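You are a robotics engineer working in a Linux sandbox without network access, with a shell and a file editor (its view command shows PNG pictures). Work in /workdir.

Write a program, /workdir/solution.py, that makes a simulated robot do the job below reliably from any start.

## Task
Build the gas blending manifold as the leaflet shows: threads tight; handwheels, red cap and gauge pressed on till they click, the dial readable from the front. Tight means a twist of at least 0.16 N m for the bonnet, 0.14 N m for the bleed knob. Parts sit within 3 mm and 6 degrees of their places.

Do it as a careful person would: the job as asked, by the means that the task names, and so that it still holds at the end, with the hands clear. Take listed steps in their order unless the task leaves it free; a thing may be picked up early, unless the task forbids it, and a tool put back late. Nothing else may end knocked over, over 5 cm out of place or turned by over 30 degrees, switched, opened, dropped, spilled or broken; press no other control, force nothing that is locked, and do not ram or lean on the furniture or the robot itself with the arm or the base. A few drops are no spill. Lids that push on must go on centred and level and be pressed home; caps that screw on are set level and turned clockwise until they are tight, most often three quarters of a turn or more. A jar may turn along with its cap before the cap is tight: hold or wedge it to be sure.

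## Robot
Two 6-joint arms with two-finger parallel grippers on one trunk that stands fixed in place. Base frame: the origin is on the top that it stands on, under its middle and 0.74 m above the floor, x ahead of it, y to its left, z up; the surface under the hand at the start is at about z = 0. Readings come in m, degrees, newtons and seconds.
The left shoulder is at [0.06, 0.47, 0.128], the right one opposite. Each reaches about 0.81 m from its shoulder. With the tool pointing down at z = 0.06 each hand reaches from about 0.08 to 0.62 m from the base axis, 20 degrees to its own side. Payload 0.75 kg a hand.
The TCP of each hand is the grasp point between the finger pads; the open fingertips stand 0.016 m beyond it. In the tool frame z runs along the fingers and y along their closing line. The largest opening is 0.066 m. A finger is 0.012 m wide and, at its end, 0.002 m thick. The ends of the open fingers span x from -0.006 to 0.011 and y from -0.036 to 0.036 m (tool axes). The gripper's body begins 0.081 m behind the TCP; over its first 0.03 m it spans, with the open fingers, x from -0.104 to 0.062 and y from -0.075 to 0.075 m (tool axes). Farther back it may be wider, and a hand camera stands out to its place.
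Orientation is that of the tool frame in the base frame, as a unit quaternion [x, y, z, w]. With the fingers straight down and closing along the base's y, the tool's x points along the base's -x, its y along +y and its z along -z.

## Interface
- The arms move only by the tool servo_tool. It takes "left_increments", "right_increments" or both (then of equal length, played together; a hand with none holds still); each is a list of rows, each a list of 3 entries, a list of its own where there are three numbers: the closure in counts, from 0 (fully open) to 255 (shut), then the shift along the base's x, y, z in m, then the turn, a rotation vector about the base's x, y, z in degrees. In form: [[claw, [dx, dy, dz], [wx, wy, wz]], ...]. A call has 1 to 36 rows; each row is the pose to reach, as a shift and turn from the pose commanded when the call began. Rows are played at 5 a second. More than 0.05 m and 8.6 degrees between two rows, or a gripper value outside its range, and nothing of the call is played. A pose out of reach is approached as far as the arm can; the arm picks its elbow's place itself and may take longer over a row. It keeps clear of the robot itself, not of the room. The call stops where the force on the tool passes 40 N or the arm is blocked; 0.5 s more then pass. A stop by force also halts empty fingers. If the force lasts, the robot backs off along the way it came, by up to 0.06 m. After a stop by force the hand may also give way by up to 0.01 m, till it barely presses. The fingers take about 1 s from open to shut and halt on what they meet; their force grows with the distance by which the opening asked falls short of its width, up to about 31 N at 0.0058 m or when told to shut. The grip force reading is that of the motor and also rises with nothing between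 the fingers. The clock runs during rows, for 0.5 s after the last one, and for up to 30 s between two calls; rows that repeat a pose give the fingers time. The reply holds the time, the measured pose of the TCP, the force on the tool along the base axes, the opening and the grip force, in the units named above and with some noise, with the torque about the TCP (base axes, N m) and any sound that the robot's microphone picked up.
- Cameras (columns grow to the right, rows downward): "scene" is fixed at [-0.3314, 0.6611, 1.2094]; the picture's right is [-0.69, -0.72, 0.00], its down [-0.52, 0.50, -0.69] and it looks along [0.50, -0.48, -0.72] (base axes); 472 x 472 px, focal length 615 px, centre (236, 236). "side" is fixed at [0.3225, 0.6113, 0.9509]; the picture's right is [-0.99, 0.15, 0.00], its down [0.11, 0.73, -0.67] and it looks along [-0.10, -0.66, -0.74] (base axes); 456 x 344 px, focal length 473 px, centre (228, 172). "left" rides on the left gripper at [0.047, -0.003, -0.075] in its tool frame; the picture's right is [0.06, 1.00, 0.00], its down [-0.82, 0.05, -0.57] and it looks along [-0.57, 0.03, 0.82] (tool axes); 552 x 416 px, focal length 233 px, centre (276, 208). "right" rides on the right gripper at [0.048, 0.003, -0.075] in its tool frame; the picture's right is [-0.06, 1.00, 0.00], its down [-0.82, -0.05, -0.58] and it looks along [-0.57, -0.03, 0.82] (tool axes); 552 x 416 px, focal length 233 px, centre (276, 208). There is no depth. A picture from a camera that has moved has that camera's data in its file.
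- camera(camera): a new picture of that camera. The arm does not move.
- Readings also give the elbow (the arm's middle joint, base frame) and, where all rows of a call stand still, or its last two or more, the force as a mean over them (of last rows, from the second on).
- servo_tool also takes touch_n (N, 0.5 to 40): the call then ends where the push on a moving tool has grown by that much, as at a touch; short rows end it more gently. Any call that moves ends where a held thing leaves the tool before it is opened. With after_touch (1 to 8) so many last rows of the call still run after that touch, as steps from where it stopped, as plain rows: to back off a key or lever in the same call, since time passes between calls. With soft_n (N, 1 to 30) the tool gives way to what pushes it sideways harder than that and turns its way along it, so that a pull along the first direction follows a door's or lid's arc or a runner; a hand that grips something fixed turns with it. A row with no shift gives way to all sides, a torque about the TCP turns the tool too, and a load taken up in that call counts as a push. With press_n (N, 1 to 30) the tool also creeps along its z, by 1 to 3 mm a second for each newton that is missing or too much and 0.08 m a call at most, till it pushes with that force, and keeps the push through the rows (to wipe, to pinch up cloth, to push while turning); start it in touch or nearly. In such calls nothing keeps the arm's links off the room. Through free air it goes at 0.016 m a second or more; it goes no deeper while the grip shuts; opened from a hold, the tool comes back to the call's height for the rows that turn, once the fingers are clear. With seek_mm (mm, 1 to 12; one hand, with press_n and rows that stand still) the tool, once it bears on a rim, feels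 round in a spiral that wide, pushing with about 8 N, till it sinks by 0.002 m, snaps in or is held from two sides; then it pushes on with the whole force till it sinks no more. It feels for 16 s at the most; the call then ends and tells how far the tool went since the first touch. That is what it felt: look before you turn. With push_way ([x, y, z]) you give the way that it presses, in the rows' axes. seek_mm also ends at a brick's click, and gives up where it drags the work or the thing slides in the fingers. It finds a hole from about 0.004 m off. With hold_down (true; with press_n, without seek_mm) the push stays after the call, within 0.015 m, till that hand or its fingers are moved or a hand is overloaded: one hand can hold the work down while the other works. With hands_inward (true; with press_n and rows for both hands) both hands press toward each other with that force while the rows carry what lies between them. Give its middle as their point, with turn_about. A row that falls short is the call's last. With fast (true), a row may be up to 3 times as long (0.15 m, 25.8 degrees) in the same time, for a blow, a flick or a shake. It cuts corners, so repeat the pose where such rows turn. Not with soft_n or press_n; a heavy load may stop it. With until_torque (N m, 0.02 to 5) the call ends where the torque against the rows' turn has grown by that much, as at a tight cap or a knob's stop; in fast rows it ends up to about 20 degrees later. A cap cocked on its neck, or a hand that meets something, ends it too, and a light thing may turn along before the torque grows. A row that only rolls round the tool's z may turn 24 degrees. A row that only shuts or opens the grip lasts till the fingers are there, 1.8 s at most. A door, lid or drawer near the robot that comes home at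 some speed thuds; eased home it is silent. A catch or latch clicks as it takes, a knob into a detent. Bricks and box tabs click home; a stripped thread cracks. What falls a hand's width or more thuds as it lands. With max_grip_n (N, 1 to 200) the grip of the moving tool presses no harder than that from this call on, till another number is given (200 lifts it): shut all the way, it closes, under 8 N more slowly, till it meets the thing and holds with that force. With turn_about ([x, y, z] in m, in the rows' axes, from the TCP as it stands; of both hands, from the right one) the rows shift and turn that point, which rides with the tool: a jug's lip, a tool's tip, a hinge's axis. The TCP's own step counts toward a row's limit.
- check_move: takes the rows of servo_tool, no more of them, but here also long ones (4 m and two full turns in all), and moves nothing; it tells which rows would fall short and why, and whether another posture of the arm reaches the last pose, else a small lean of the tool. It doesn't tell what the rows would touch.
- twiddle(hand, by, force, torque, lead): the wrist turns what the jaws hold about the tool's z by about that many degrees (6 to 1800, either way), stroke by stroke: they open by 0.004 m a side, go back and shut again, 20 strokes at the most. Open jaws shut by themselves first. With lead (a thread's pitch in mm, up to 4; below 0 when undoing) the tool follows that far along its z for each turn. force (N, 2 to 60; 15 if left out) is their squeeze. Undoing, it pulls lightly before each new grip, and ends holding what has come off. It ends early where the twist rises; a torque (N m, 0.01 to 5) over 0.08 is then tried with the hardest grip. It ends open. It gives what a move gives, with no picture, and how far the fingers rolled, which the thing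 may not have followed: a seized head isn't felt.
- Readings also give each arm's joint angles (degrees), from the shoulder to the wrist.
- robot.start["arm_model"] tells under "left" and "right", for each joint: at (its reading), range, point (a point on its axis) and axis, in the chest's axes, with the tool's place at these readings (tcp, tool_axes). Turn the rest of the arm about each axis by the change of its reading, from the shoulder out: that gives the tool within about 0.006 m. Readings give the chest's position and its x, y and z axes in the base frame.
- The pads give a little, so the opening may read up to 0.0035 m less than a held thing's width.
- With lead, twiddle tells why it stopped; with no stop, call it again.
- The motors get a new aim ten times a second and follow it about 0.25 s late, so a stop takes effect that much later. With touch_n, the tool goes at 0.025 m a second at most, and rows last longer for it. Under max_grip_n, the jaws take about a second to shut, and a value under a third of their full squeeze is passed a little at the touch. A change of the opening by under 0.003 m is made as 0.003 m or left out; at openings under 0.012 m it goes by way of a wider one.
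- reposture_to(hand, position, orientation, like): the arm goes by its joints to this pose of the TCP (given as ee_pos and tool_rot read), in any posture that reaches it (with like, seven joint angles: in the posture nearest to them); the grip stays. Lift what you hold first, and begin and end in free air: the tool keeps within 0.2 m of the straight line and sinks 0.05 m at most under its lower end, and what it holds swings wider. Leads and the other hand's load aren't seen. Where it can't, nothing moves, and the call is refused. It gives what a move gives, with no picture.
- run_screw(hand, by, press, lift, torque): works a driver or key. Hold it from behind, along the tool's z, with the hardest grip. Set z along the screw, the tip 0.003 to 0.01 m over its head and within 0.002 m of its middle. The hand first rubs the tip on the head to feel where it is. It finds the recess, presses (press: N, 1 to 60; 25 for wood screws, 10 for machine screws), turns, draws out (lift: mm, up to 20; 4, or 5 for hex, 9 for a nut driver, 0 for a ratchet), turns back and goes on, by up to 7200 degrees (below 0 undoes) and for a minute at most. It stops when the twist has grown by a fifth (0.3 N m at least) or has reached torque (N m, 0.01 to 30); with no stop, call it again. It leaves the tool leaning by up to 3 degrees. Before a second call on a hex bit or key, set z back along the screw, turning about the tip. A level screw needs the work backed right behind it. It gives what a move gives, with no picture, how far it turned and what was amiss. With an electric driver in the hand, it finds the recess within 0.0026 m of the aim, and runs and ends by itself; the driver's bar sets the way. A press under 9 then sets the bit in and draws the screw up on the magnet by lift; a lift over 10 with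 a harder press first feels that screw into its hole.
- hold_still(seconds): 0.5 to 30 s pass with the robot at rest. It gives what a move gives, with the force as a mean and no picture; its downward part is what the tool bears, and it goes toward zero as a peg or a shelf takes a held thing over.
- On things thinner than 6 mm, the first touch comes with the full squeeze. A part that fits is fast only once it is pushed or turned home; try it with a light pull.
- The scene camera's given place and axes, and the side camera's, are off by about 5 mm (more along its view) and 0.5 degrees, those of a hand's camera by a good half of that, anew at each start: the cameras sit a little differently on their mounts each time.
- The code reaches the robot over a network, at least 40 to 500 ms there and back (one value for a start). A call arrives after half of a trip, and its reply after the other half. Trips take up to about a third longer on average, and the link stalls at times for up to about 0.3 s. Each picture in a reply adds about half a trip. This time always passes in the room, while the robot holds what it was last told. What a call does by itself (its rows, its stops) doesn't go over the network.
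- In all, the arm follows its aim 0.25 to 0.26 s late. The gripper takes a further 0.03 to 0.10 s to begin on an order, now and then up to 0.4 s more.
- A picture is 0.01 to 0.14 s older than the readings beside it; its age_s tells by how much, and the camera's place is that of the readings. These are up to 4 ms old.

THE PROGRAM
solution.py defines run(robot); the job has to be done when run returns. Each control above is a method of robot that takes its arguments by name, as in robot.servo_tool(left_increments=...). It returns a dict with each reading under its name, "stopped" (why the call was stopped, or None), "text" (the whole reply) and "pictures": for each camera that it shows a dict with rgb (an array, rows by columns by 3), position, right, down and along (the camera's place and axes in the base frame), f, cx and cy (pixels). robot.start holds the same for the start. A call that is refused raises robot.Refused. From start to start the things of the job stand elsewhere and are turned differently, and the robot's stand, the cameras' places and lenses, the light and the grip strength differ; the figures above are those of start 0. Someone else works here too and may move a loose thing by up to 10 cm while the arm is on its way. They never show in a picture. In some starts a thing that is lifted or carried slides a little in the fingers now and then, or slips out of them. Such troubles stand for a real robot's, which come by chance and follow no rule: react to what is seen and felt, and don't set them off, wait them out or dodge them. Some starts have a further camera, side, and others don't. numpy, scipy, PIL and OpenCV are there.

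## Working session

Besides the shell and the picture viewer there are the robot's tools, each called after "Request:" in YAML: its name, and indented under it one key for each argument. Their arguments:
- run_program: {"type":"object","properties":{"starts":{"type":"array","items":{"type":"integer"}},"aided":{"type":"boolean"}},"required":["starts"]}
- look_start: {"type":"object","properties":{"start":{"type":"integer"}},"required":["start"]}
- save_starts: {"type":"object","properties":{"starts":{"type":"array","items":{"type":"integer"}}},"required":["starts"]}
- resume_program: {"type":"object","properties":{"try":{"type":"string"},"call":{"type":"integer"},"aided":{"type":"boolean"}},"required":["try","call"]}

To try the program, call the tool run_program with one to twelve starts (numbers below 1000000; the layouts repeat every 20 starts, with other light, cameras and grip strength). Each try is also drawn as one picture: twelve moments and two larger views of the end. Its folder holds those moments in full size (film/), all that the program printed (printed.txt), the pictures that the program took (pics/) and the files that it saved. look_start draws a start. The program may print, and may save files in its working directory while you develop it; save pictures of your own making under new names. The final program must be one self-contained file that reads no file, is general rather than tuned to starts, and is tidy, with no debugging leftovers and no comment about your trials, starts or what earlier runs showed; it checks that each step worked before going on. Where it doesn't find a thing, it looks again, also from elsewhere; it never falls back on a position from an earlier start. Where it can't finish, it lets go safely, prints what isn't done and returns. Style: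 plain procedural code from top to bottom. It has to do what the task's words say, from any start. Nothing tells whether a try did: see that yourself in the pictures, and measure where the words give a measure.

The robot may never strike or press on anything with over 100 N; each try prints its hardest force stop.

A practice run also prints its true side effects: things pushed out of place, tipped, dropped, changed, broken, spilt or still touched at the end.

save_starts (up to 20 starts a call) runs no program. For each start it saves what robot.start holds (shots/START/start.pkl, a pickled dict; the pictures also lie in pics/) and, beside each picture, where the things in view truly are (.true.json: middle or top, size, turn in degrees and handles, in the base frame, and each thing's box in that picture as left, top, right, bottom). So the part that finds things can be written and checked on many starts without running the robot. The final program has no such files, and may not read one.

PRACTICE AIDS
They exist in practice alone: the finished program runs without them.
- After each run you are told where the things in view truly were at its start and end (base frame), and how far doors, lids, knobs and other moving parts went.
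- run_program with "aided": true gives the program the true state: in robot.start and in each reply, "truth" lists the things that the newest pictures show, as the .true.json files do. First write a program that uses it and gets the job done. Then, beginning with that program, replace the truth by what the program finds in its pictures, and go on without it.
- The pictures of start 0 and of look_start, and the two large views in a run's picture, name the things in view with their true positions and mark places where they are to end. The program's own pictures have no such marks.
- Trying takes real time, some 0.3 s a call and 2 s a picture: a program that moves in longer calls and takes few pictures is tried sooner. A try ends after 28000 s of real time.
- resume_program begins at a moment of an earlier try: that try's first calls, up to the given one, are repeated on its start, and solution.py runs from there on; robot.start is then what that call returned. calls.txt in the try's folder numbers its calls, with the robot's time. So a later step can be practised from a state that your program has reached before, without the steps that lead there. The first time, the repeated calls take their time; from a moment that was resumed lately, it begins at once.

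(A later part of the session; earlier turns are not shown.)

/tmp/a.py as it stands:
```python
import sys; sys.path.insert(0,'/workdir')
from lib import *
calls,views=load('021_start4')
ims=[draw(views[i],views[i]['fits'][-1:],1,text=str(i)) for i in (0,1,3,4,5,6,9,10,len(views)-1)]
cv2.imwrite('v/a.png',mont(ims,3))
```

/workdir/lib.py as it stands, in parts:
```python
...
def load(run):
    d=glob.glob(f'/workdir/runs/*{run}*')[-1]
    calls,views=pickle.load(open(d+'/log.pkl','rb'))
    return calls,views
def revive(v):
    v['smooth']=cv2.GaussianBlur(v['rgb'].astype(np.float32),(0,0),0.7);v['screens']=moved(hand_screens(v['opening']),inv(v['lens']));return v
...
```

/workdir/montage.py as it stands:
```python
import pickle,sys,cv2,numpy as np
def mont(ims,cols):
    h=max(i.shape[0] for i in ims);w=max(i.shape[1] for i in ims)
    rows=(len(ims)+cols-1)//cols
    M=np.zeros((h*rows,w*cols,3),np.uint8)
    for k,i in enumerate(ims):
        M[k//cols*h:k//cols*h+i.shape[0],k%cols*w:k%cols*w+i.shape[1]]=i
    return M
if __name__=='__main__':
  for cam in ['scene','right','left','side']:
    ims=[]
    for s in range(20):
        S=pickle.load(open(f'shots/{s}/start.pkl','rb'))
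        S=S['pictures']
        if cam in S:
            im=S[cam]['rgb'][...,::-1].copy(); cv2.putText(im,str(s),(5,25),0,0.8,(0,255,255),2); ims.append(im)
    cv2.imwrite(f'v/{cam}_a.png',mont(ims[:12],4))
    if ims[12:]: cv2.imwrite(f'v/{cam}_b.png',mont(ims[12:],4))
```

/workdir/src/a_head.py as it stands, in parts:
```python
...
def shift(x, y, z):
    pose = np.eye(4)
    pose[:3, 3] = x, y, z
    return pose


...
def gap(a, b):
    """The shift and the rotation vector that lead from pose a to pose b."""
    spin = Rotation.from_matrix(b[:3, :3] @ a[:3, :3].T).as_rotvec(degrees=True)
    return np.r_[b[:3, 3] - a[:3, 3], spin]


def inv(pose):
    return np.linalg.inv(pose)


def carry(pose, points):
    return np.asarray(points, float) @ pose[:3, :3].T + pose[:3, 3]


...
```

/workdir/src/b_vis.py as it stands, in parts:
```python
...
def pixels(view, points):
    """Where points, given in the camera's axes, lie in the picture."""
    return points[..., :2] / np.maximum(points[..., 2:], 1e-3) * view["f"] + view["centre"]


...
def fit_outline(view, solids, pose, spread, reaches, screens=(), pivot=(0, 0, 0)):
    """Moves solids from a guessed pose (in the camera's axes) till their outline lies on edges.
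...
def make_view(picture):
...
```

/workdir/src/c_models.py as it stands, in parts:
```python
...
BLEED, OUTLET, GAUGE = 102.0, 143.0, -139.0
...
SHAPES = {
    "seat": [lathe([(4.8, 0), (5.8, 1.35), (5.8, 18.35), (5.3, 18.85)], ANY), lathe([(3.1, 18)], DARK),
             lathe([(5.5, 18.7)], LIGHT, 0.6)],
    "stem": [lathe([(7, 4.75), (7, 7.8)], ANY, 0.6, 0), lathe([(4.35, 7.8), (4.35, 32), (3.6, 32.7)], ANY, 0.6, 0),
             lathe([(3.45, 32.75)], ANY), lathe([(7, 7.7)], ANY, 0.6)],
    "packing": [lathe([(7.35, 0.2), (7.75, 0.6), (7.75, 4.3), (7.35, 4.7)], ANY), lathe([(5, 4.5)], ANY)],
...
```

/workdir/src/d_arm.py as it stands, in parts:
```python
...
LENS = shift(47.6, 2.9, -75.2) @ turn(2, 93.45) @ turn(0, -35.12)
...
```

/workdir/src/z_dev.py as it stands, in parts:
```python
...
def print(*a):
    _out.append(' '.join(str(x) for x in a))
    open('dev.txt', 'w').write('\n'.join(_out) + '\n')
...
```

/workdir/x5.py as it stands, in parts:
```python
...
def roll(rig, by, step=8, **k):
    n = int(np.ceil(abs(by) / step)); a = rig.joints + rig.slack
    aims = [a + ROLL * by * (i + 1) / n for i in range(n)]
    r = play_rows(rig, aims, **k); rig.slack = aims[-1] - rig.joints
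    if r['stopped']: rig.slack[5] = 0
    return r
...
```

View /workdir/v/a.png

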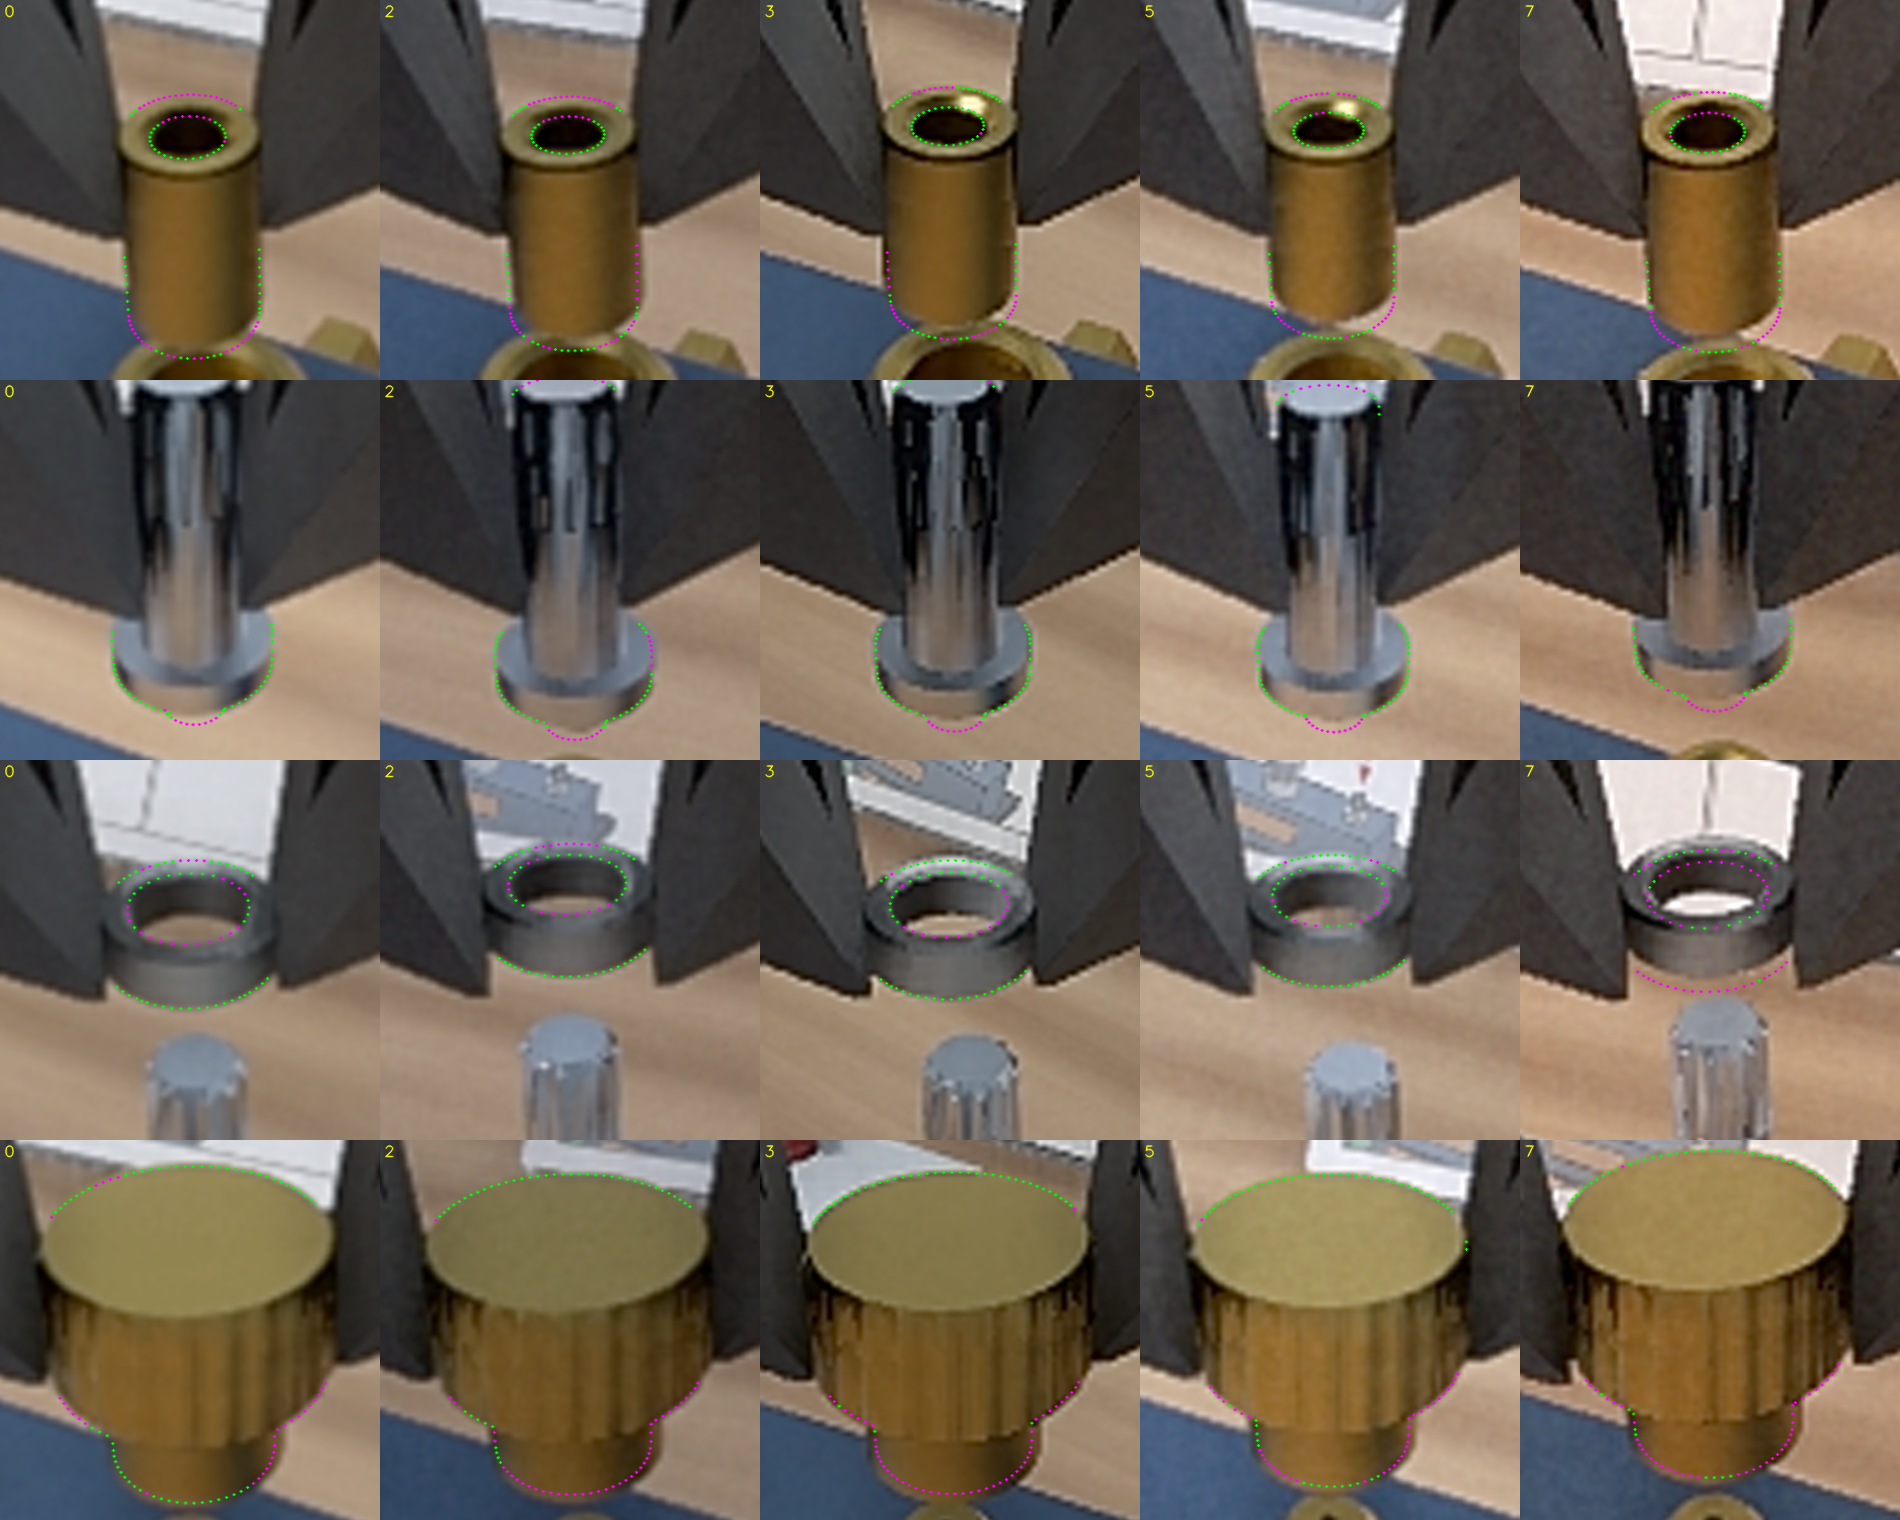

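```bash
cd /workdir && ls runs/021*/log.pkl; sed -i 's/021_start4/021_start5/' /tmp/a.py && python /tmp/a.py; grep -n "=====\|TROUBLE\|BLOCKED\|NO CLICK\|END" runs/021_start5/dev.txt | cut -c1-150; sed -n '/===== bonnet -15/,/===== bonnet -78/p' runs/021_start4/dev.txt | cut -c1-150 | head -80
```

```text
runs/021_start0/log.pkl
runs/021_start2/log.pkl
runs/021_start3/log.pkl
runs/021_start5/log.pkl
runs/021_start7/log.pkl
2:[12 v5] ===== seat 48.0 t 22.7
19:[36 v10] BLOCKED seat 56.73348361194242
33:[56 v14] ===== seat -15.0 t 74.7
49:[80 v19] BLOCKED seat 56.825061600958534
62:[98 v23] ===== seat -78.0 t 122.5
79:[121 v28] BLOCKED seat 56.73593485859696
87:[133 v31] BLOCKED seat 56.329802693854234
100:[151 v35] ===== stem 48.0 t 183.6
119:[179 v41] ===== stem -15.0 t 218.0
139:[208 v47] ===== stem -78.0 t 253.5
158:[235 v53] ===== packing 48.0 t 288.6
186:[271 v59] ===== packing -15.0 t 330.3
212:[305 v65] ===== packing -78.0 t 370.1
239:[340 v71] ===== bonnet 48.0 t 412.5
287:[412 v77] ===== bonnet -15.0 t 555.6
318:[449 v82] BLOCKED bonnet 58.17396207158662
342:[477 v85] BLOCKED bonnet 58.25391657249875
379:[536 v89] ===== bonnet -78.0 t 745.2
382:[538 v90] TROUBLE the bonnet is not where it was
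385:[543 v92] ===== black wheel 48.0 t 755.8
414:[581 v99] ===== green wheel -15.0 t 800.2
443:[618 v106] ===== knob 102.0 t 878.2
459:[640 v111] BLOCKED knob 66.95557866125176
465:[653 v114] BLOCKED knob 65.2654041040274
471:[667 v117] BLOCKED knob 69.93891584432704
477:[680 v120] BLOCKED knob 67.96090482483352
484:[695 v123] BLOCKED knob 65.59301131487172
490:[709 v126] BLOCKED knob 70.88608176994478
491:[711 v127] TROUBLE the knob does not go in
494:[719 v129] ===== cap 143.0 t 1004.2
521:[754 v136] ===== gauge -139.0 t 1056.2
537:[777 v141] BLOCKED gauge 63.69366711193829
545:[790 v144] BLOCKED gauge 61.882744465073536
567:[819 v150] END {-78.0, 102.0} 1143.6
[381 v71] ===== bonnet -15.0 t 572.3
[383 v72] sight manifold mat 0.80/447 [ 0.49  0.01  0.26 -0.28 -0.38  0.02]
[383 v72]   fit bonnet 0.77/81 [ 0.15 -0.05  0.   -0.03  0.04  0.  ]
[385 v73] sight manifold mat 0.79/413 [ 0.16  0.22  0.23 -0.32 -0.37  0.17]
[385 v73]   fit bonnet 0.70/82 [ 0.14  0.06 -0.   -0.17 -0.03  0.  ]
[390 v73] before close [ 0.04  0.52  0.01  0.22  0.18 -0.4 ]
[391] t=587.9 closed pos [ 252.8  -533.17   42.26] F [2.69, -1.14, 0.14] M [0.1, 0.19, 0.0] w 25.2 30.4 
[392 v74]   fit bonnet 0.65/67 [ 0.63 -0.    0.   -0.    0.   -0.  ]
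[392 v74] in hand [ 0.07  0.   -0.01  0.    0.05  0.  ]
[393] t=591.6 lifted pos [ 252.64 -533.8   159.13] F [0.0, 0.1, -1.0] M [-0.05, 0.11, 0.04] w 25.2 29.9 
[396 v75] sight block 0.82/341 [-0.21 -0.59  0.15 -0.   -0.19  0.04]
[396 v75]   fit bonnet 0.71/68 [-0.61 -0.   -0.47 -0.   -0.09 -0.  ]
[398 v76] sight block 0.80/312 [ 0.05 -0.35  0.39 -0.04 -0.17  0.13]
[398 v76]   fit bonnet 0.71/68 [-0.61  0.   -0.45 -0.   -0.14 -0.  ]
[404 v76]   down [-0.16 -0.32 93.56] [0.5, 0.2, 2.5] 
[405 v76]   down [-0.56 -0.63 89.66] [0.9, 0.1, 2.5] 
[406 v76]   down [-0.03  0.24 86.57] [0.9, 0.7, 3.3] 
[407 v76]   down [-0.78 -0.31 84.46] [0.7, -0.5, 2.6] 
[408 v76]   down [-0.67 -0.53 82.46] [0.3, 0.4, 2.4] 
[409 v76]   down [-0.93 -0.67 80.57] [0.9, -0.1, 3.3] 
[410 v76]   down [-0.01 -0.01 78.27] [0.7, 1.4, 2.8] 
[411 v76]   down [-0.41 -0.41 75.67] [0.7, 1.4, 2.1] 
[412 v76]   down [-0.61 -0.52 73.97] [1.1, 0.3, 2.7] 
[413 v76]   down [-0.68 -0.59 71.36] [-1.4, -1.1, 2.0] 
[414 v76]   down [-0.09 -0.29 67.35] [-1.0, -1.5, 1.0] 
[415 v76]   down [-0.35 -0.45 64.62] [-0.3, -0.9, 2.2] 
[416 v76]   down [ 0.4   0.08 63.03] [-0.5, -0.8, 1.7] 
[417 v76]   down [ 0.76  0.42 61.64] [1.0, 1.0, 4.3] 
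[418 v76]   down [ 0.85  0.45 61.45] [2.1, 1.2, 9.2] 
[418 v76] BLOCKED bonnet 61.44969448259991
[422 v78] sight block 0.82/346 [ 0.12 -0.67  0.42  0.04 -0.11  0.07]
[422 v78]   fit bonnet 0.72/67 [-0.5  -0.   -0.48  0.   -0.68 -0.  ]
[424 v79] sight block 0.82/323 [-0.17 -0.61  0.24 -0.05 -0.15  0.08]
[424 v79]   fit bonnet 0.71/68 [-0.53  0.   -0.42  0.   -0.74  0.  ]
[430 v79]   down [ 0.45  0.12 94.14] [0.8, 1.1, 3.1] 
[431 v79]   down [ 0.14 -0.26 91.15] [0.5, 0.3, 2.8] 
[432 v79]   down [-0.6  -0.45 87.65] [0.3, 0.1, 2.4] 
[433 v79]   down [-1.   -0.67 83.85] [1.5, 0.5, 3.7] 
[434 v79]   down [-0.38  0.03 80.65] [0.4, 0.7, 3.5] 
[435 v79]   down [-0.17 -0.09 77.75] [0.4, 0.4, 3.1] 
[436 v79]   down [-0.25 -0.24 74.85] [0.3, 1.6, 2.9] 
[437 v79]   down [ 0.46  0.36 73.26] [0.3, -0.4, 3.1] 
[438 v79]   down [ 0.36  0.15 71.46] [0.3, 0.8, 3.3] 
[439 v79]   down [-0.94 -0.66 69.15] [2.0, 0.9, 2.6] 
[440 v79]   down [-0.42 -0.18 67.35] [-0.2, 1.2, 3.1] 
[441 v79]   down [ 0.19  0.19 65.15] [1.5, 1.2, 2.9] 
[442 v79]   down [-0.01  0.4  62.36] [1.3, 0.8, 3.1] 
[443 v79]   down [-0.19  0.48 59.46] [0.8, 0.4, 2.0] 
[444 v79]   down [-0.14  0.32 56.67] [1.0, 2.3, 2.8] 
[445 v79]   down [-0.27  0.75 54.66] [2.1, 1.4, 6.2] 
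[446 v79]   down [-0.23  0.81 54.58] [0.5, 2.0, 13.2] 
[446 v79] BLOCKED bonnet 54.57533424679638
[450 v81] sight block 0.83/341 [-0.89 -1.41  0.56 -0.02 -0.13 -0.14]
[450 v81]   fit bonnet 0.44/68 [-0.27 -0.    0.2   0.    1.51 -0.  ]
[452 v82] sight block 0.82/317 [-0.93 -1.42  0.49 -0.06 -0.16 -0.21]
[452 v82]   fit bonnet 0.42/68 [-0.25 -0.    0.26  0.    1.51 -0.  ]
[457 v82]   down [-0.62  1.23 93.37] [0.6, 1.8, 1.7] 
[458 v82]   down [-0.61  1.11 90.57] [0.9, 1.0, 3.9] 
[459 v82]   down [-0.51 -0.5  87.67] [0.2, 1.1, 3.7] 
[460 v82]   down [-0.91 -0.41 84.77] [1.4, -0.3, 2.0] 
[461 v82]   down [-0.7  -0.63 82.07] [0.3, 0.8, 3.2] 
[462 v82]   down [-1.09 -0.53 80.07] [0.6, -0.7, 2.4] 
[463 v82]   down [-0.17 -0.07 77.07] [0.9, 0.2, 1.8] 
[464 v82]   down [-0.26  0.12 74.47] [0.2, 1.5, 3.0] 
[465 v82]   down [-0.15  0.   71.97] [0.9, 1.3, 3.0] 
[466 v82]   down [-0.25 -0.11 69.27] [0.6, 0.4, 3.4] 
[467 v82]   down [-0.24  0.07 67.07] [0.2, 0.5, 3.2] 
[468 v82]   down [ 0.34  0.67 64.08] [0.2, 0.7, 3.3] 
[469 v82]   down [-0.27 -0.03 61.88] [1.1, 0.9, 2.8] 
[470 v82]   down [ 0.19  0.01 59.59] [1.3, 0.4, 2.2] 
[471 v82]   down [-0.4  -0.19 56.77] [1.0, 0.7, 2.6] 
[472 v82]   down [-0.09 -0.41 55.67] [-0.6, 0.4, 6.6] 
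[473 v82]   down [ 0.01 -0.41 55.57] [-1.5, -2.2, 9.1] 
[473 v82] BLOCKED bonnet 55.574398295468
[477 v84] sight block 0.81/328 [-2.38 -1.81  0.82 -0.1  -0.2  -0.44]
[477 v84]   fit bonnet 0.42/68 [-0.59 -0.   -0.1  -0.    1.56  0.  ]
[479 v85] sight block 0.81/326 [-2.58 -2.16  0.21 -0.03 -0.17 -0.57]
[479 v85]   fit bonnet 0.39/68 [-0.55 -0.   -0.33 -0.    1.56  0.  ]
[484 v85]   down [-0.16  0.29 93.83] [0.4, -0.4, 2.6] 
[485 v85]   down [-0.56  0.18 90.83] [1.2, 0.9, 2.6] 
```

View /workdir/v/a.png

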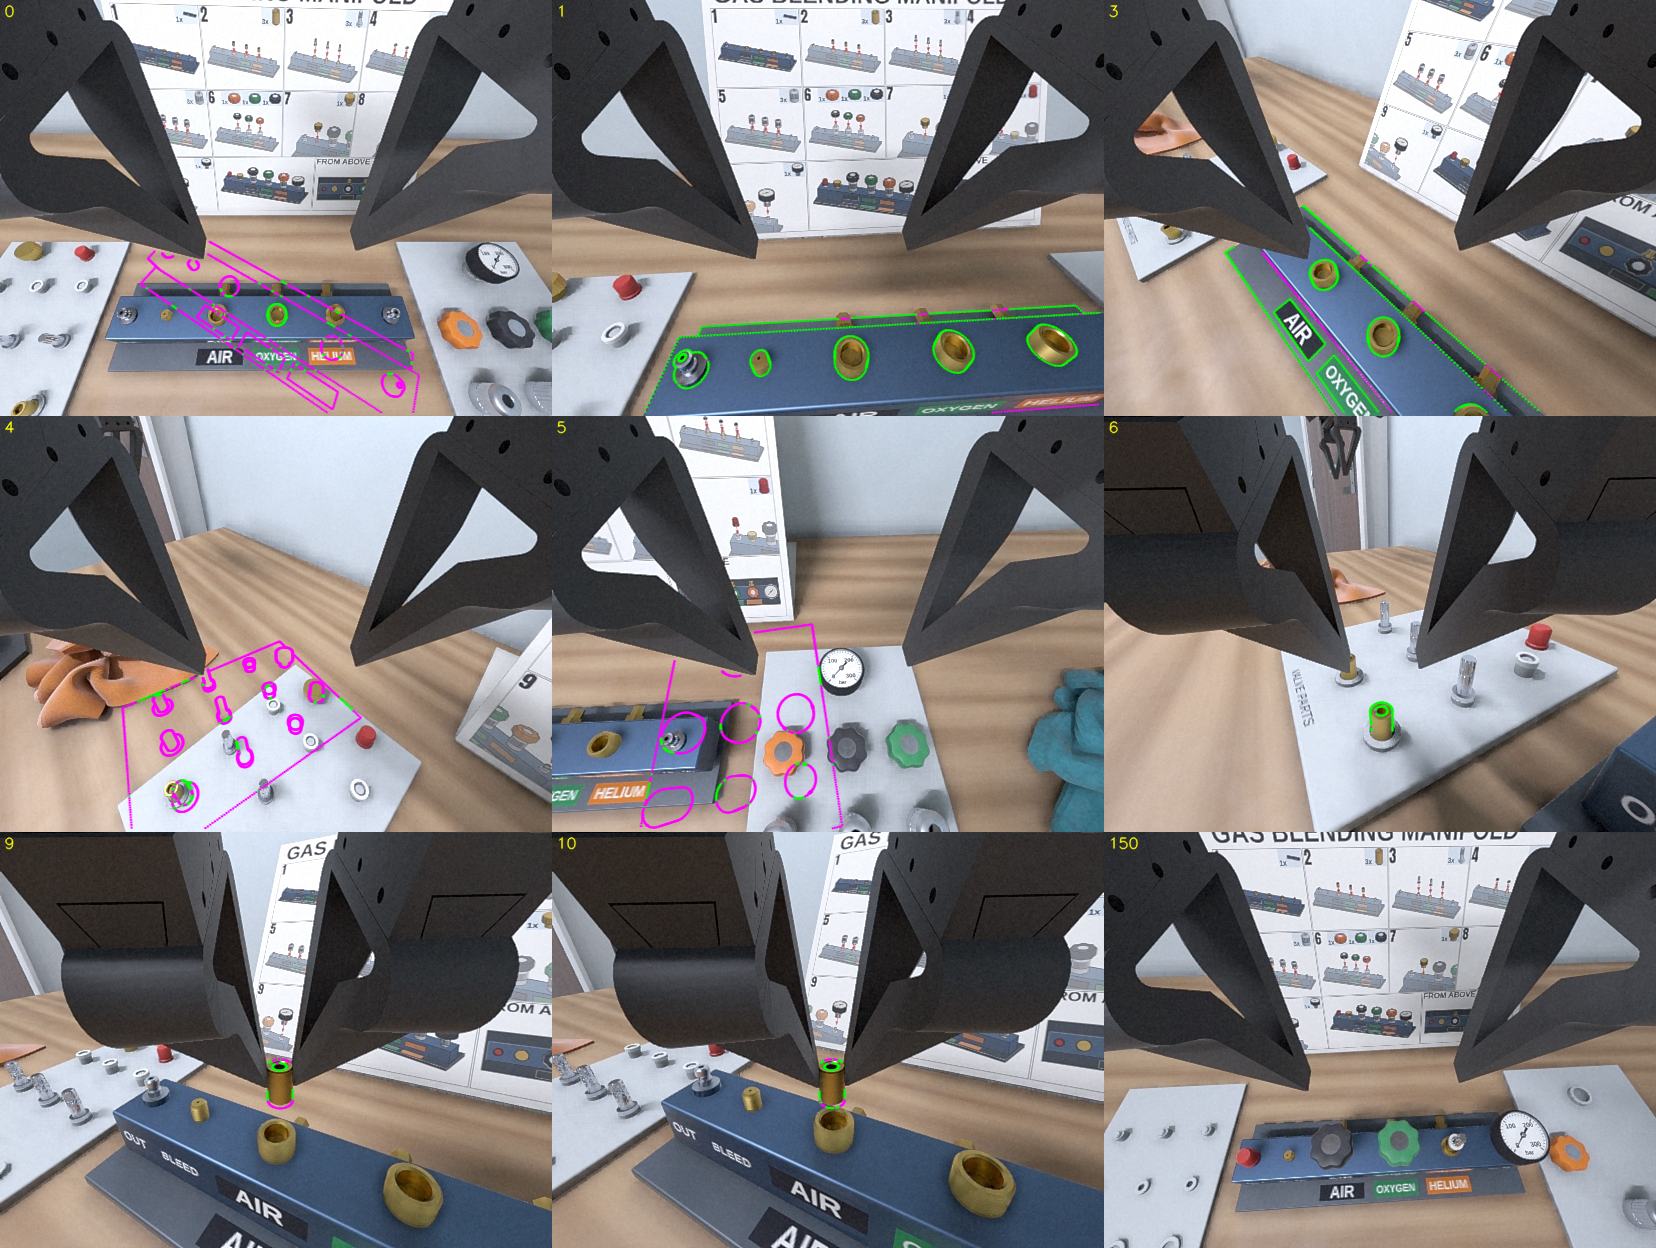

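```bash
cd /workdir && cat t28.py t29.py; cat > /tmp/b.py <<'E'
import sys; sys.path.insert(0,'/workdir')
from lib import *
def ee(r):
    p=shift(*1000*np.array(r['right_ee_pos'])); p[:3,:3]=Rotation.from_quat(r['right_tool_rot']).as_matrix(); return p
for s in (0,2,3,5,7):
    calls,views=load(f'021_start{s}')
    S=pickle.load(open(f'shots/{s}/start.pkl','rb'))
    v=make_view(S['pictures']['right'])
    g0=gap(ee(S),v['read']@inv(LENS))
    G=np.array([gap(ee(calls[v['n']-2][2]),v['read']@inv(LENS)) for v in views if calls[v['n']-2][0]!='camera'])
    print(s,g0,np.median(G,0),1.48*np.median(abs(G-np.median(G,0)),0))
E
python /tmp/b.py
```

```text
from lib import *
import json
P=pickle.load(open('/tmp/picks.pkl','rb'))
def held(v,kind,T,spread,reach=(4,2,2)):
    h=GRIPS[kind][1]
    f=fit_outline(v,SHAPES[kind],inv(v['lens'])@T,(spread[0],.02,spread[1],.02,spread[2],.02),reach,v['screens'],(0,0,h))
    return squared(v['lens']@f['pose'],kind),f
def diff(T,U,kind):
    h=GRIPS[kind][1]; return gap(np.eye(4),inv(T@shift(0,0,h))@U@shift(0,0,h))[[0,2,4]]
if __name__=='__main__':
  for kind in SHAPES:
    D=[];S=[]
    for p in P:
        if p['kind']!=kind: continue
        g=revive(p['grip']); T0=squared(g['lens']@g['fits'][-1]['pose'],kind)
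        fs=[held(g,kind,T0@shift(dx,0,0),(1,.02,.02)) for dx in (0,-1.5,1.5)]
        T=max(fs,key=lambda a:a[1]['share'])[0]
        R=[held(revive(v),kind,T,(1,2,3)) for v in [g]+p['hover'][:2]]
        D.append([diff(T,U,kind) for U,f in R]); S.append([f['share'] for U,f in R])
        if kind=='green wheel' and p['run'][-1]=='3': print(np.array(D.pop()),S.pop())
    D=np.array(D); print(kind,len(D),'share',np.mean(S,0),np.min(S,0),'grip',D[:,0].mean(0),D[:,0].std(0),'hover',D[:,1:].mean((0,1)),D[:,1:].std((0,1)),'h-g',(D[:,1:]-D[:,:1]).std((0,1)))
from t28 import *
def multi(v,kind,T):
    R=[held(v,kind,T@shift(0,0,dz),(.5,2,2),(3,2,2)) for dz in (0,-2,-4,-6,2)]
    return max(R,key=lambda a:a[1]['share'])
for p in P:
    kind=p['kind']
    g=revive(p['grip']); T0=squared(g['lens']@g['fits'][-1]['pose'],kind)
    T=max([held(g,kind,T0@shift(dx,0,0),(1,.02,.02)) for dx in (0,-1.5,1.5)],key=lambda a:a[1]['share'])[0]
    R=[multi(revive(v),kind,T) for v in p['hover'][:2]]
    D=np.array([diff(T,U,kind) for U,f in R])
    if np.abs(D[:,:2]).max()>0.75 or np.abs(D[:,2]).max()>1.5: print(p['run'],kind,p['y'],D[0],D[1],np.round([f['share'] for U,f in R],2))
# start 4's bonnet
fs=sorted(glob.glob('runs/021_start4/pics/*right.png'))
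def view(i,op):
    j=json.load(open(fs[i+1][:-3]+'json')); j['rgb']=cv2.imread(fs[i+1])[...,::-1]; v=make_view(j); v['opening']=op; return v
cp=pickle.load(open('runs/021_start4/cp_survey.pkl','rb'))
T=inv(grip_pose('bonnet',0))
for i in (74,75,76,78,79):
    v=view(i,25.2); v['lens']=cp['lens']; revive(v); U,f=multi(v,'bonnet',T); print(i,diff(T,U,'bonnet'),round(f['share'],2))
0 [ 0.96 -0.63 -0.74  0.   -0.01 -0.03] [ 0.97 -0.42 -0.73  0.04 -0.03 -0.01] [0.18 0.2  0.19 0.05 0.05 0.05]
2 [-0.27  0.81 -0.3   0.02  0.06 -0.  ] [-0.21  0.97 -0.7   0.03 -0.02  0.06] [0.19 0.19 0.18 0.05 0.06 0.06]
3 [ 0.95  0.07 -0.82  0.04  0.08  0.08] [ 0.88 -0.04 -0.61  0.03  0.    0.07] [0.19 0.16 0.16 0.05 0.06 0.07]
5 [ 0.64 -1.08 -0.62 -0.07  0.08  0.02] [ 0.59 -0.84 -0.75 -0.08 -0.01  0.01] [0.18 0.18 0.15 0.05 0.05 0.05]
7 [-0.46 -1.12 -0.68 -0.07  0.05  0.05] [-0.56 -0.86 -0.76 -0.02  0.04  0.01] [0.15 0.16 0.21 0.06 0.04 0.06]
```

```bash
cd /workdir && cp -r src src_021 && grep -h "heard\|NO CLICK" runs/021_start*/dev.txt | cut -c1-140 | awk '{print}' | head -40; cat > /tmp/b.py <<'E'
import sys; sys.path.insert(0,'/workdir')
from lib import *
def ee(r):
    p=shift(*1000*np.array(r['right_ee_pos'])); p[:3,:3]=Rotation.from_quat(r['right_tool_rot']).as_matrix(); return p
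for s in (0,2,3,5,7):
    calls,views=load(f'021_start{s}')
    G=np.array([gap(ee(calls[v['n']-2][2]),v['read']@inv(LENS)) for v in views if calls[v['n']-2][0]!='camera'])
    G-=np.median(G,0); print(s,G.std(0),abs(G).max(0))
J=np.array([c[2]['right_joint angles'] for c in calls if 'right_joint angles' in c[2]]); print(J.min(0),J.max(0))
print(calls[30][2]['text'])
E
python /tmp/b.py; grep -h -A3 "checkpoint" /dev/null; for k in seat stem packing bonnet wheel cap gauge; do echo $k; grep -h -B1 "^checkpoint .*$k" runs/021_start[02357]/dev.txt | grep fit | awk '{printf "%s ", $0}' | sed 's/\[[0-9]* v[0-9]*\]   fit [a-z ]*//g' | cut -c1-900; echo; done
```

```text
[672 v101]   push 24 [-1.53  0.6  82.09  0.06 -0.08  0.06] [2.51, 2.99, 22.66] 38.8 heard: snap
[708 v108]   push 24 [-0.51 -0.01 81.55 -0.01  0.03 -0.32] [3.04, 1.92, 19.35] 38.8 heard: snap
[745 v115]   push 24 [-0.83  0.02 81.54  0.12 -0.12  0.01] [3.08, 1.86, 19.28] 38.8 heard: snap
[879 v145]   push 8 [ 0.1   1.02 51.32  1.18  0.13 30.  ] [4.22, 5.48, 5.64] 15.2 heard: snap
[929 v155]   push 24 [-1.56  1.77 50.04  0.43  0.66 90.58] [2.31, 2.99, 19.52] 48.4 heard: snap
[713 v104]   push 24 [-0.93 -1.03 82.64  0.03 -0.06 -0.21] [4.65, 4.28, 23.03] 38.9 heard: snap
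[749 v111]   push 20 [ 0.27 -0.6  81.53 -0.   -0.45 -0.25] [3.56, 2.47, 22.32] 38.9 heard: snap
[788 v118]   push 24 [-0.05 -0.95 81.44 -0.52  0.14 -0.48] [4.27, 1.14, 18.19] 38.9 heard: snap
[954 v154]   push 8 [ 0.62 -1.09 51.43  0.52  0.1  29.37] [4.3, 2.9, 4.51] 15.4 heard: snap
[992 v161]   push 24 [-0.21 -0.58 49.96 -0.53  0.16 89.49] [3.14, 0.89, 19.34] 48.6 heard: snap
[589 v92]   push 20 [-0.68 -0.61 82.45 -0.1  -0.26 -0.1 ] [3.07, 3.68, 17.84] 38.8 heard: snap
[737 v122]   push 24 [-0.95 -0.18 81.61  0.03 -0.16 -0.5 ] [2.23, 1.15, 19.37] 38.8 heard: snap
[874 v152]   push 8 [ 0.06  0.25 51.78  0.36 -0.52 30.17] [3.7, 6.38, 5.92] 15.4 heard: snap
[939 v165]   push 24 [-1.69 -0.79 50.85 -0.15  0.28 89.73] [1.82, 0.05, 20.39] 48.3 heard: snap
[577 v98]   push 20 [-0.78  0.84 82.03  0.34 -0.07  0.16] [0.62, 0.88, 18.04] 38.9 heard: snap
[614 v105]   push 24 [-0.82  0.24 81.31  0.16  0.1  -0.12] [4.68, 4.35, 21.02] 38.9 heard: snap
[750 v135]   push 8 [-0.39  0.98 51.82  1.8  -0.18 29.19] [6.65, 8.99, 5.05] 15.4 heard: snap
[813 v148]   push 24 [-0.77  1.09 50.72  0.14 -0.23 90.5 ] [1.7, 1.64, 18.55] 48.4 heard: snap
[525 v83]   push 20 [ 0.66  0.33 82.55  0.38 -0.35  0.05] [3.85, 4.24, 19.44] 38.9 heard: snap
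[562 v90]   push 20 [ 0.45  0.32 81.53  0.36 -0.16 -0.09] [4.51, 3.63, 16.06] 38.9 heard: snap
[599 v97]   push 20 [ 0.14  0.44 81.61  0.06 -0.44 -0.23] [2.88, 2.19, 18.44] 38.9 heard: snap
[734 v127]   push 8 [ 0.08  0.18 51.69  0.63  0.23 29.64] [3.78, 3.94, 7.56] 15.3 heard: snap
[771 v134]   push 28 [ 0.54  1.49 50.18 -0.73 -1.95 90.59] [10.61, 4.7, 19.21] 48.3 heard: snap
[620 v103]   push 24 [-0.51 -0.22 81.02 -0.02 -0.18  0.01] [2.53, 2.55, 20.57] 38.7 heard: snap
[656 v110]   push 20 [-0.29  0.13 81.04  0.01 -0.19 -0.2 ] [3.0, 1.43, 18.28] 38.7 heard: snap
0 [0.21 0.21 0.27 0.06 0.05 0.06] [0.95 1.15 1.38 0.23 0.17 0.4 ]
2 [0.18 0.2  0.21 0.06 0.06 0.06] [0.62 0.95 1.03 0.3  0.15 0.25]
3 [0.19 0.18 0.28 0.05 0.06 0.07] [0.63 0.49 2.39 0.19 0.28 0.3 ]
5 [0.2  0.19 0.24 0.06 0.05 0.06] [0.61 0.71 1.19 0.23 0.2  0.23]
7 [0.16 0.21 0.2  0.06 0.04 0.06] [0.59 0.81 0.58 0.25 0.12 0.19]
[ -33.9  -31.6    0.    37.2  -31.8   23.5 -102.9] [ 71.7  46.7   0.  148.3   1.2  96.  126.4]
t: 48.6
left_ee_pos: [0.397, 0.4695, 0.2861]
left_tool_rot: [0.0, 1.0, 0.0, -0.008]
left_contact_force: [0.1, -0.3, -0.2]
left_moment: [-0.02, -0.02, 0.0]
left_grip_width: 0.0659
left_gripper_force: 0.2
left_joint angles: [0.1, -2.7, 0.0, 82.0, 0.0, 101.6, 0.0]
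left_elbow: [0.106, 0.4702, 0.43]
right_ee_pos: [0.3254, -0.1998, 0.0916]
right_tool_rot: [-0.208, 0.945, 0.039, 0.25]
right_contact_force: [0.6, 1.7, 4.1]
right_moment: [-0.26, 0.15, -0.16]
right_grip_width: 0.0109
right_gripper_force: 27.6
right_joint angles: [53.4, -3.3, 0.0, 126.8, -27.4, 34.3, 48.2]
right_elbow: [0.0849, -0.4359, 0.4311]
right joints allow a turn about the tool's z of: [120.0, -220.0]
chest position: [-0.0001, 0.0001, 0.1281]
chest axes: [[1.0, 0.0, 0.0], [0.0, 1.0, 0.0], [0.0, 0.0, 1.0]]
seat
0.70/45 [-0.02 -0.2   0.02  0.28 -0.77  0.  ] 0.72/45 [ 0.01 -0.27 -0.    0.4  -0.62  0.  ] 0.70/45 [-0.01 -0.18  0.35  0.1  -0.62  0.  ] 0.71/45 [-0.19  0.1   0.19  0.13 -0.76 -0.  ] 0.79/45 [-0.29  0.28  0.22  0.04 -0.66  0.  ] 0.74/45 [-0.28  0.24  0.21  0.05 -0.62 -0.  ] 0.82/45 [-0.   -0.27  0.74  0.25 -0.46 -0.  ] 0.77/45 [-0.04 -0.18  0.42  0.57 -0.38 -0.  ] 0.83/46 [-0.09 -0.1   1.05  0.09 -0.65 -0.  ] 0.80/45 [ 0.08 -0.35  0.01  0.34 -0.55  0.  ] 0.82/45 [-0.05 -0.17  0.37  0.46 -0.56 -0.  ] 0.71/45 [-0.06 -0.14 -0.    0.16 -0.41  0.  ] 0.77/45 [ 0.01 -0.24  0.63  0.07 -0.74  0.  ] 0.79/45 [ 0.07 -0.41  0.38  0.39 -0.74 -0.  ] 0.72/45 [ 0.09 -0.42  0.49  0.32 -0.6   0.  ] 

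stem
0.74/41 [ 0.08 -0.64 -1.17 -0.51 -0.33  0.  ] 0.71/42 [-0.14 -0.21 -0.46 -0.57 -0.18  0.  ] 0.67/42 [ 0.02 -0.25  0.12 -0.41 -0.1   0.  ] 0.64/43 [-0.47  0.44 -0.67 -0.61  0.61 -0.  ] 0.66/43 [-0.38  0.31 -1.14 -0.55  0.32  0.  ] 0.74/42 [-0.32  0.22 -0.33 -0.42  0.22 -0.  ] 0.80/42 [ 0.24 -0.9  -0.01 -0.01  0.   -0.  ] 0.80/42 [ 0.12 -0.69 -0.12 -0.28 -0.03 -0.  ] 0.77/42 [ 0.04 -0.16  0.36 -0.28 -0.42  0.  ] 0.67/42 [ 0.13 -0.63 -0.16 -0.57 -0.02  0.  ] 0.80/44 [ 0.06 -0.68 -0.04  0.06  0.67 -0.  ] 0.73/43 [ 0.03 -0.49 -0.33 -0.49  0.23 -0.  ] 0.80/43 [ 0.07 -0.65 -0.06  0.05  0.46  0.  ] 0.75/42 [ 0.05 -0.67 -0.49 -0.09  0.39  0.  ] 0.75/43 [-0.06 -0.29 -0.29 -0.12  0.17 -0.  ] 

packing
0.58/65 [ 0.3  -0.95  0.12  0.4  -0.35 -0.  ] 0.59/65 [ 0.26 -0.73 -0.38  0.48 -0.14 -0.  ] 0.65/65 [ 0.11 -0.5   1.2   0.23 -0.48  0.  ] 0.64/64 [-0.19 -0.06 -0.79 -0.15  0.15  0.  ] 0.60/64 [-0.56  0.64 -0.79 -0.51  0.3   0.  ] 0.69/64 [-0.53  0.52  0.52 -0.04 -0.6   0.  ] 0.70/65 [-0.27 -0.16  0.5   0.38 -0.79 -0.  ] 0.70/64 [ 0.15 -0.63  0.75  0.53 -0.75 -0.  ] 0.68/64 [ 0.07 -0.34  0.94  0.35 -0.44 -0.  ] 0.67/64 [ 0.26 -0.65  0.84  0.52 -0.05  0.  ] 0.67/64 [ 0.07 -0.53  1.12  0.35 -0.68 -0.  ] 0.69/64 [-0.1  -0.31  0.62  0.04 -0.4   0.  ] 0.71/64 [ 0.27 -0.61  0.74  0.53 -0.11 -0.  ] 0.69/64 [ 0.24 -0.43  0.8   0.37  0.03 -0.  ] 0.66/64 [ 0.16 -0.41  0.91  0.33 -0.21  0.  ] 

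bonnet
0.71/81 [ 0.12 -0.18  0.62  0.6   0.05 -0.  ] 0.72/80 [ 0.11 -0.23  0.67  0.56  0.1  -0.  ] 0.70/81 [ 0.01 -0.21  0.52  0.29  0.16  0.  ] 0.74/81 [ 0.16 -0.15  0.44  0.66  0.31  0.  ] 0.72/81 [ 0.2  -0.2   0.4   0.6   0.39 -0.  ] 0.77/81 [ 0.12 -0.27  0.54  0.55  0.28 -0.  ] 0.76/81 [ 0.13 -0.23  0.46  0.4  -0.02  0.  ] 0.77/81 [ 0.15 -0.33  0.65  0.47  0.21 -0.  ] 0.77/81 [ 0.08 -0.2   0.39  0.22  0.15 -0.  ] 0.71/81 [-0.05 -0.12  0.37  0.5  -0.41  0.  ] 0.68/63 [ 0.06 -0.22  0.54  0.29 -0.01  0.  ] 0.74/79 [-0.08 -0.09  0.12  0.54 -0.62  0.  ] 0.74/81 [ 0.02 -0.27  0.48  0.64 -0.19  0.  ] 0.69/81 [ 0.03 -0.3   0.52  0.42 -0.23  0.  ] 

wheel
0.57/93 [-0.23 -0.31  0.22  0.83  0.05 -0.  ] 0.70/93 [-0.01 -0.4  -1.11  0.83  0.77 -0.  ] 0.72/93 [ 0.08 -0.53 -2.    0.97  0.27  0.  ] 0.58/93 [-0.35 -0.14 -0.86  0.32 -0.56 -0.  ] 0.71/93 [ 0.18  0.44 -1.15 -0.58  0.68  0.  ] 0.72/93 [-0.17 -0.06 -1.98  0.21  0.05 -0.  ] 0.66/93 [-0.2  -0.41  0.    0.86  0.65 -0.  ] 0.71/93 [ 0.04 -0.01 -1.11  0.03  0.17 -0.  ] 0.57/93 [-0.2  -0.12 -0.12  0.39  0.3  -0.  ] 0.72/93 [-0.3  -0.59 -1.15  0.74  0.24 -0.  ] 0.60/93 [ 0.02 -0.18 -0.37  0.56  0.21 -0.  ] 0.71/93 [-0.19 -0.39 -0.88  0.66  0.25 -0.  ] 0.71/93 [-0.08 -0.38 -1.53  0.74  0.08 -0.  ] 

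cap
0.72/70 [-0.08  0.01  0.14  0.08 -0.33 -0.  ] 0.80/71 [-0.21 -0.08  0.4   0.   -0.12 -0.  ] 0.91/71 [-0.43 -0.27  0.63 -1.    0.14 -0.  ] 0.84/72 [-0.19 -0.07  0.18 -0.2  -0.08 -0.  ] 0.85/71 [-0.33 -0.19  0.55 -0.23  0.09  0.  ] 

gauge
0.68/292 [ 0.21 -0.31  1.08  0.44 -0.06  0.  ] 0.69/291 [ 0.13 -0.25  0.96  0.46 -0.06  0.  ] 0.75/291 [ 0.08 -0.15  0.41 -0.01 -0.13  0.  ] 0.77/292 [-0.04 -0.09  0.3   0.48 -0.26  0.  ] 0.74/291 [ 0.02 -0.06  0.3   0.12 -0.15 -0.  ] 
```

```bash
cd /workdir && cat > t30.py <<'E'
from lib import *
import re
ims=[];rows=[]
for s in (0,2,3,5,7):
    calls,views=load(f'021_start{s}')
    txt=open(f'runs/021_start{s}/dev.txt').read()
    idx=[int(m) for m in re.findall(r' v(\d+)\]   fit gauge',txt)]
    for i in idx[:3]+idx[-1:]:
        v=revive(views[i]); T=v['fits'][-1]['pose']
        g=np.linspace(25,-25,200); X,Y=np.meshgrid(g,g,indexing='ij')
        at=pixels(v,carry(T,np.c_[X.ravel(),Y.ravel(),0*X.ravel()+43.8])).reshape(200,200,2).astype(np.float32)
        im=cv2.remap(v['rgb'][...,::-1].copy(),at,None,cv2.INTER_CUBIC)
        a=np.radians(np.arange(360)); r=np.arange(4,15,0.5)
        P=np.stack([np.outer(np.cos(a),r),np.outer(np.sin(a),r),np.full((360,len(r)),43.8)],2)
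        pol=cv2.remap(v['smooth'],pixels(v,carry(T,P)).astype(np.float32),None,cv2.INTER_LINEAR).mean(2)
        sc=np.median(pol,1); k=sc.argmin()
        sc2=pol.mean(1); k2=sc2.argmin()
        cv2.putText(im,f'{s} {k} {k2}',(2,14),0,.5,(0,255,255),1); ims.append(im); print(s,i,k,k2,sc2.min().round(),np.median(sc2).round(),np.delete(np.roll(sc2,20-k2),range(40)).min().round())
cv2.imwrite('v/a.png',mont(ims,8))
E
python t30.py
```

```text
0 147 132 133 92.0 188.0 92.0
0 148 132 133 70.0 190.0 92.0
0 149 42 42 56.0 161.0 80.0
0 156 133 320 84.0 181.0 86.0
2 156 133 133 83.0 178.0 85.0
2 157 133 133 56.0 158.0 72.0
2 158 42 42 43.0 133.0 65.0
2 162 132 132 79.0 186.0 87.0
3 154 133 133 55.0 167.0 71.0
3 155 133 133 39.0 159.0 64.0
3 156 42 42 33.0 138.0 59.0
3 166 132 132 58.0 180.0 81.0
5 137 133 133 97.0 213.0 107.0
5 138 132 133 67.0 193.0 92.0
5 139 41 41 65.0 185.0 90.0
5 149 134 133 101.0 219.0 108.0
7 129 133 133 73.0 200.0 86.0
7 130 133 133 52.0 190.0 86.0
7 131 42 42 44.0 160.0 74.0
7 135 133 133 78.0 208.0 91.0
```

View /workdir/v/a.png

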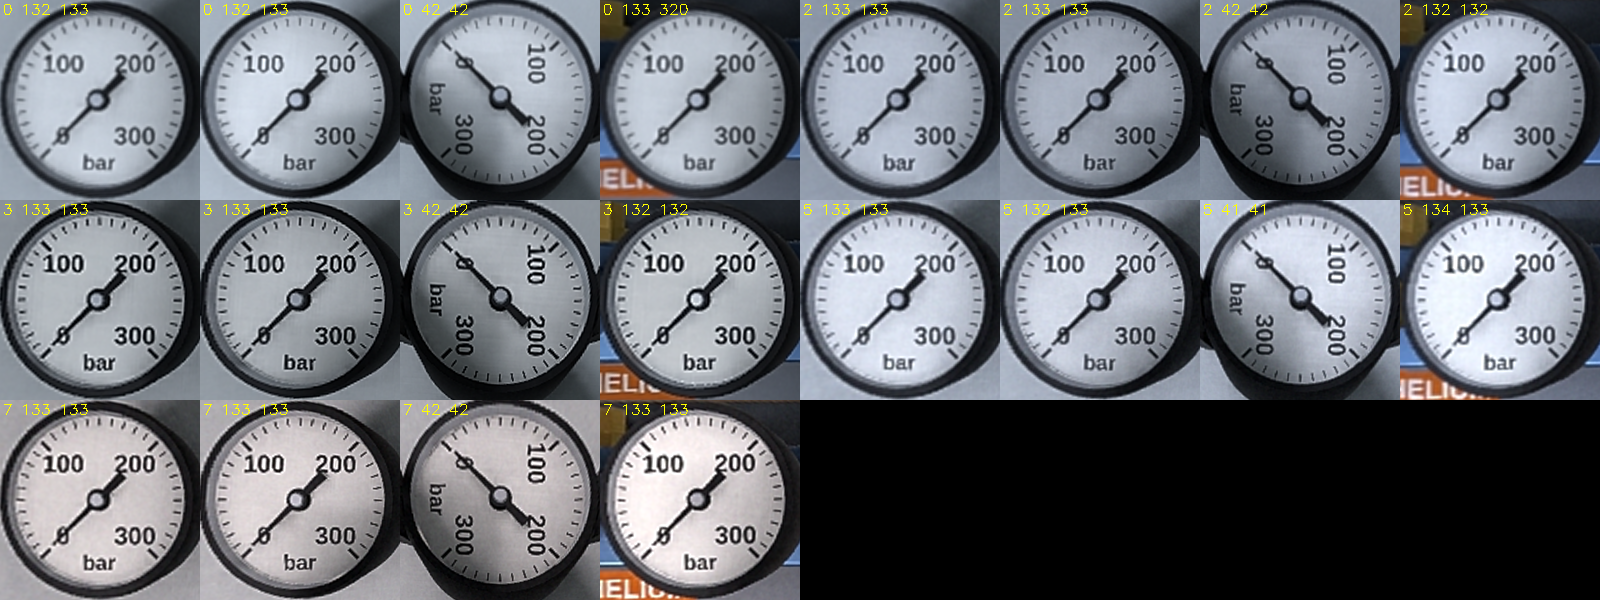

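```bash
cd /workdir && cat > t30.py <<'E'
from lib import *
import re
V=[]
for s in (0,2,3,5,7):
    calls,views=load(f'021_start{s}')
    txt=open(f'runs/021_start{s}/dev.txt').read()
    idx=[int(m) for m in re.findall(r' v(\d+)\]   fit gauge',txt)]
    for i in idx[:2]+idx[-1:]:
        v=revive(views[i]); V.append((v,v['fits'][-1]['pose']))
    v=revive(views[-1]); cp=pickle.load(open(f'runs/021_start{s}/cp_survey.pkl','rb'))
    f=fit_outline(v,SHAPES['gauge'],inv(v['camera'])@cp['places']['block']@shift(0,GAUGE,51.6),(3,3,1,.5,.5,.01),(6,3,2),v['screens']); V.append((v,f['pose']))
for z in 43.8,44.5,45.2:
  for r in np.arange(4,16,.5),np.r_[-8:-3:.5,4:16:.5]:
    out=[]
    for v,T in V:
        a=np.radians(np.arange(360))
        P=np.stack([np.outer(np.cos(a),r),np.outer(np.sin(a),r),np.full((360,len(r)),z)],2)
        pol=cv2.remap(v['smooth'],pixels(v,carry(T,P)).astype(np.float32),None,cv2.INTER_LINEAR).mean(2)
        sc=(pol**3).mean(1); k=sc.argmin(); out.append((k,round(float(np.delete(np.roll(sc,20-k),range(40)).min()/sc.min()),1)))
    print(z,[int(o[0]) for o in out],min(o[1] for o in out))
E
python t30.py
```

```text
43.8 [133, 133, 134, 312, 133, 133, 132, 311, 133, 133, 133, 136, 133, 133, 134, 313, 133, 133, 134, 313] 1.1
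43.8 [133, 133, 134, 136, 133, 133, 132, 135, 133, 133, 133, 136, 133, 133, 134, 136, 133, 133, 134, 136] 1.1
44.5 [134, 134, 134, 312, 134, 134, 133, 312, 134, 135, 134, 135, 134, 134, 135, 314, 134, 135, 135, 135] 1.1
44.5 [134, 134, 134, 135, 134, 134, 133, 134, 134, 135, 134, 135, 134, 134, 135, 135, 134, 135, 135, 135] 1.1
45.2 [135, 135, 135, 313, 135, 136, 134, 313, 135, 136, 135, 134, 135, 136, 136, 315, 135, 136, 136, 134] 1.0
45.2 [135, 135, 135, 134, 135, 136, 134, 134, 135, 136, 135, 134, 135, 136, 136, 134, 135, 136, 136, 134] 1.1
```

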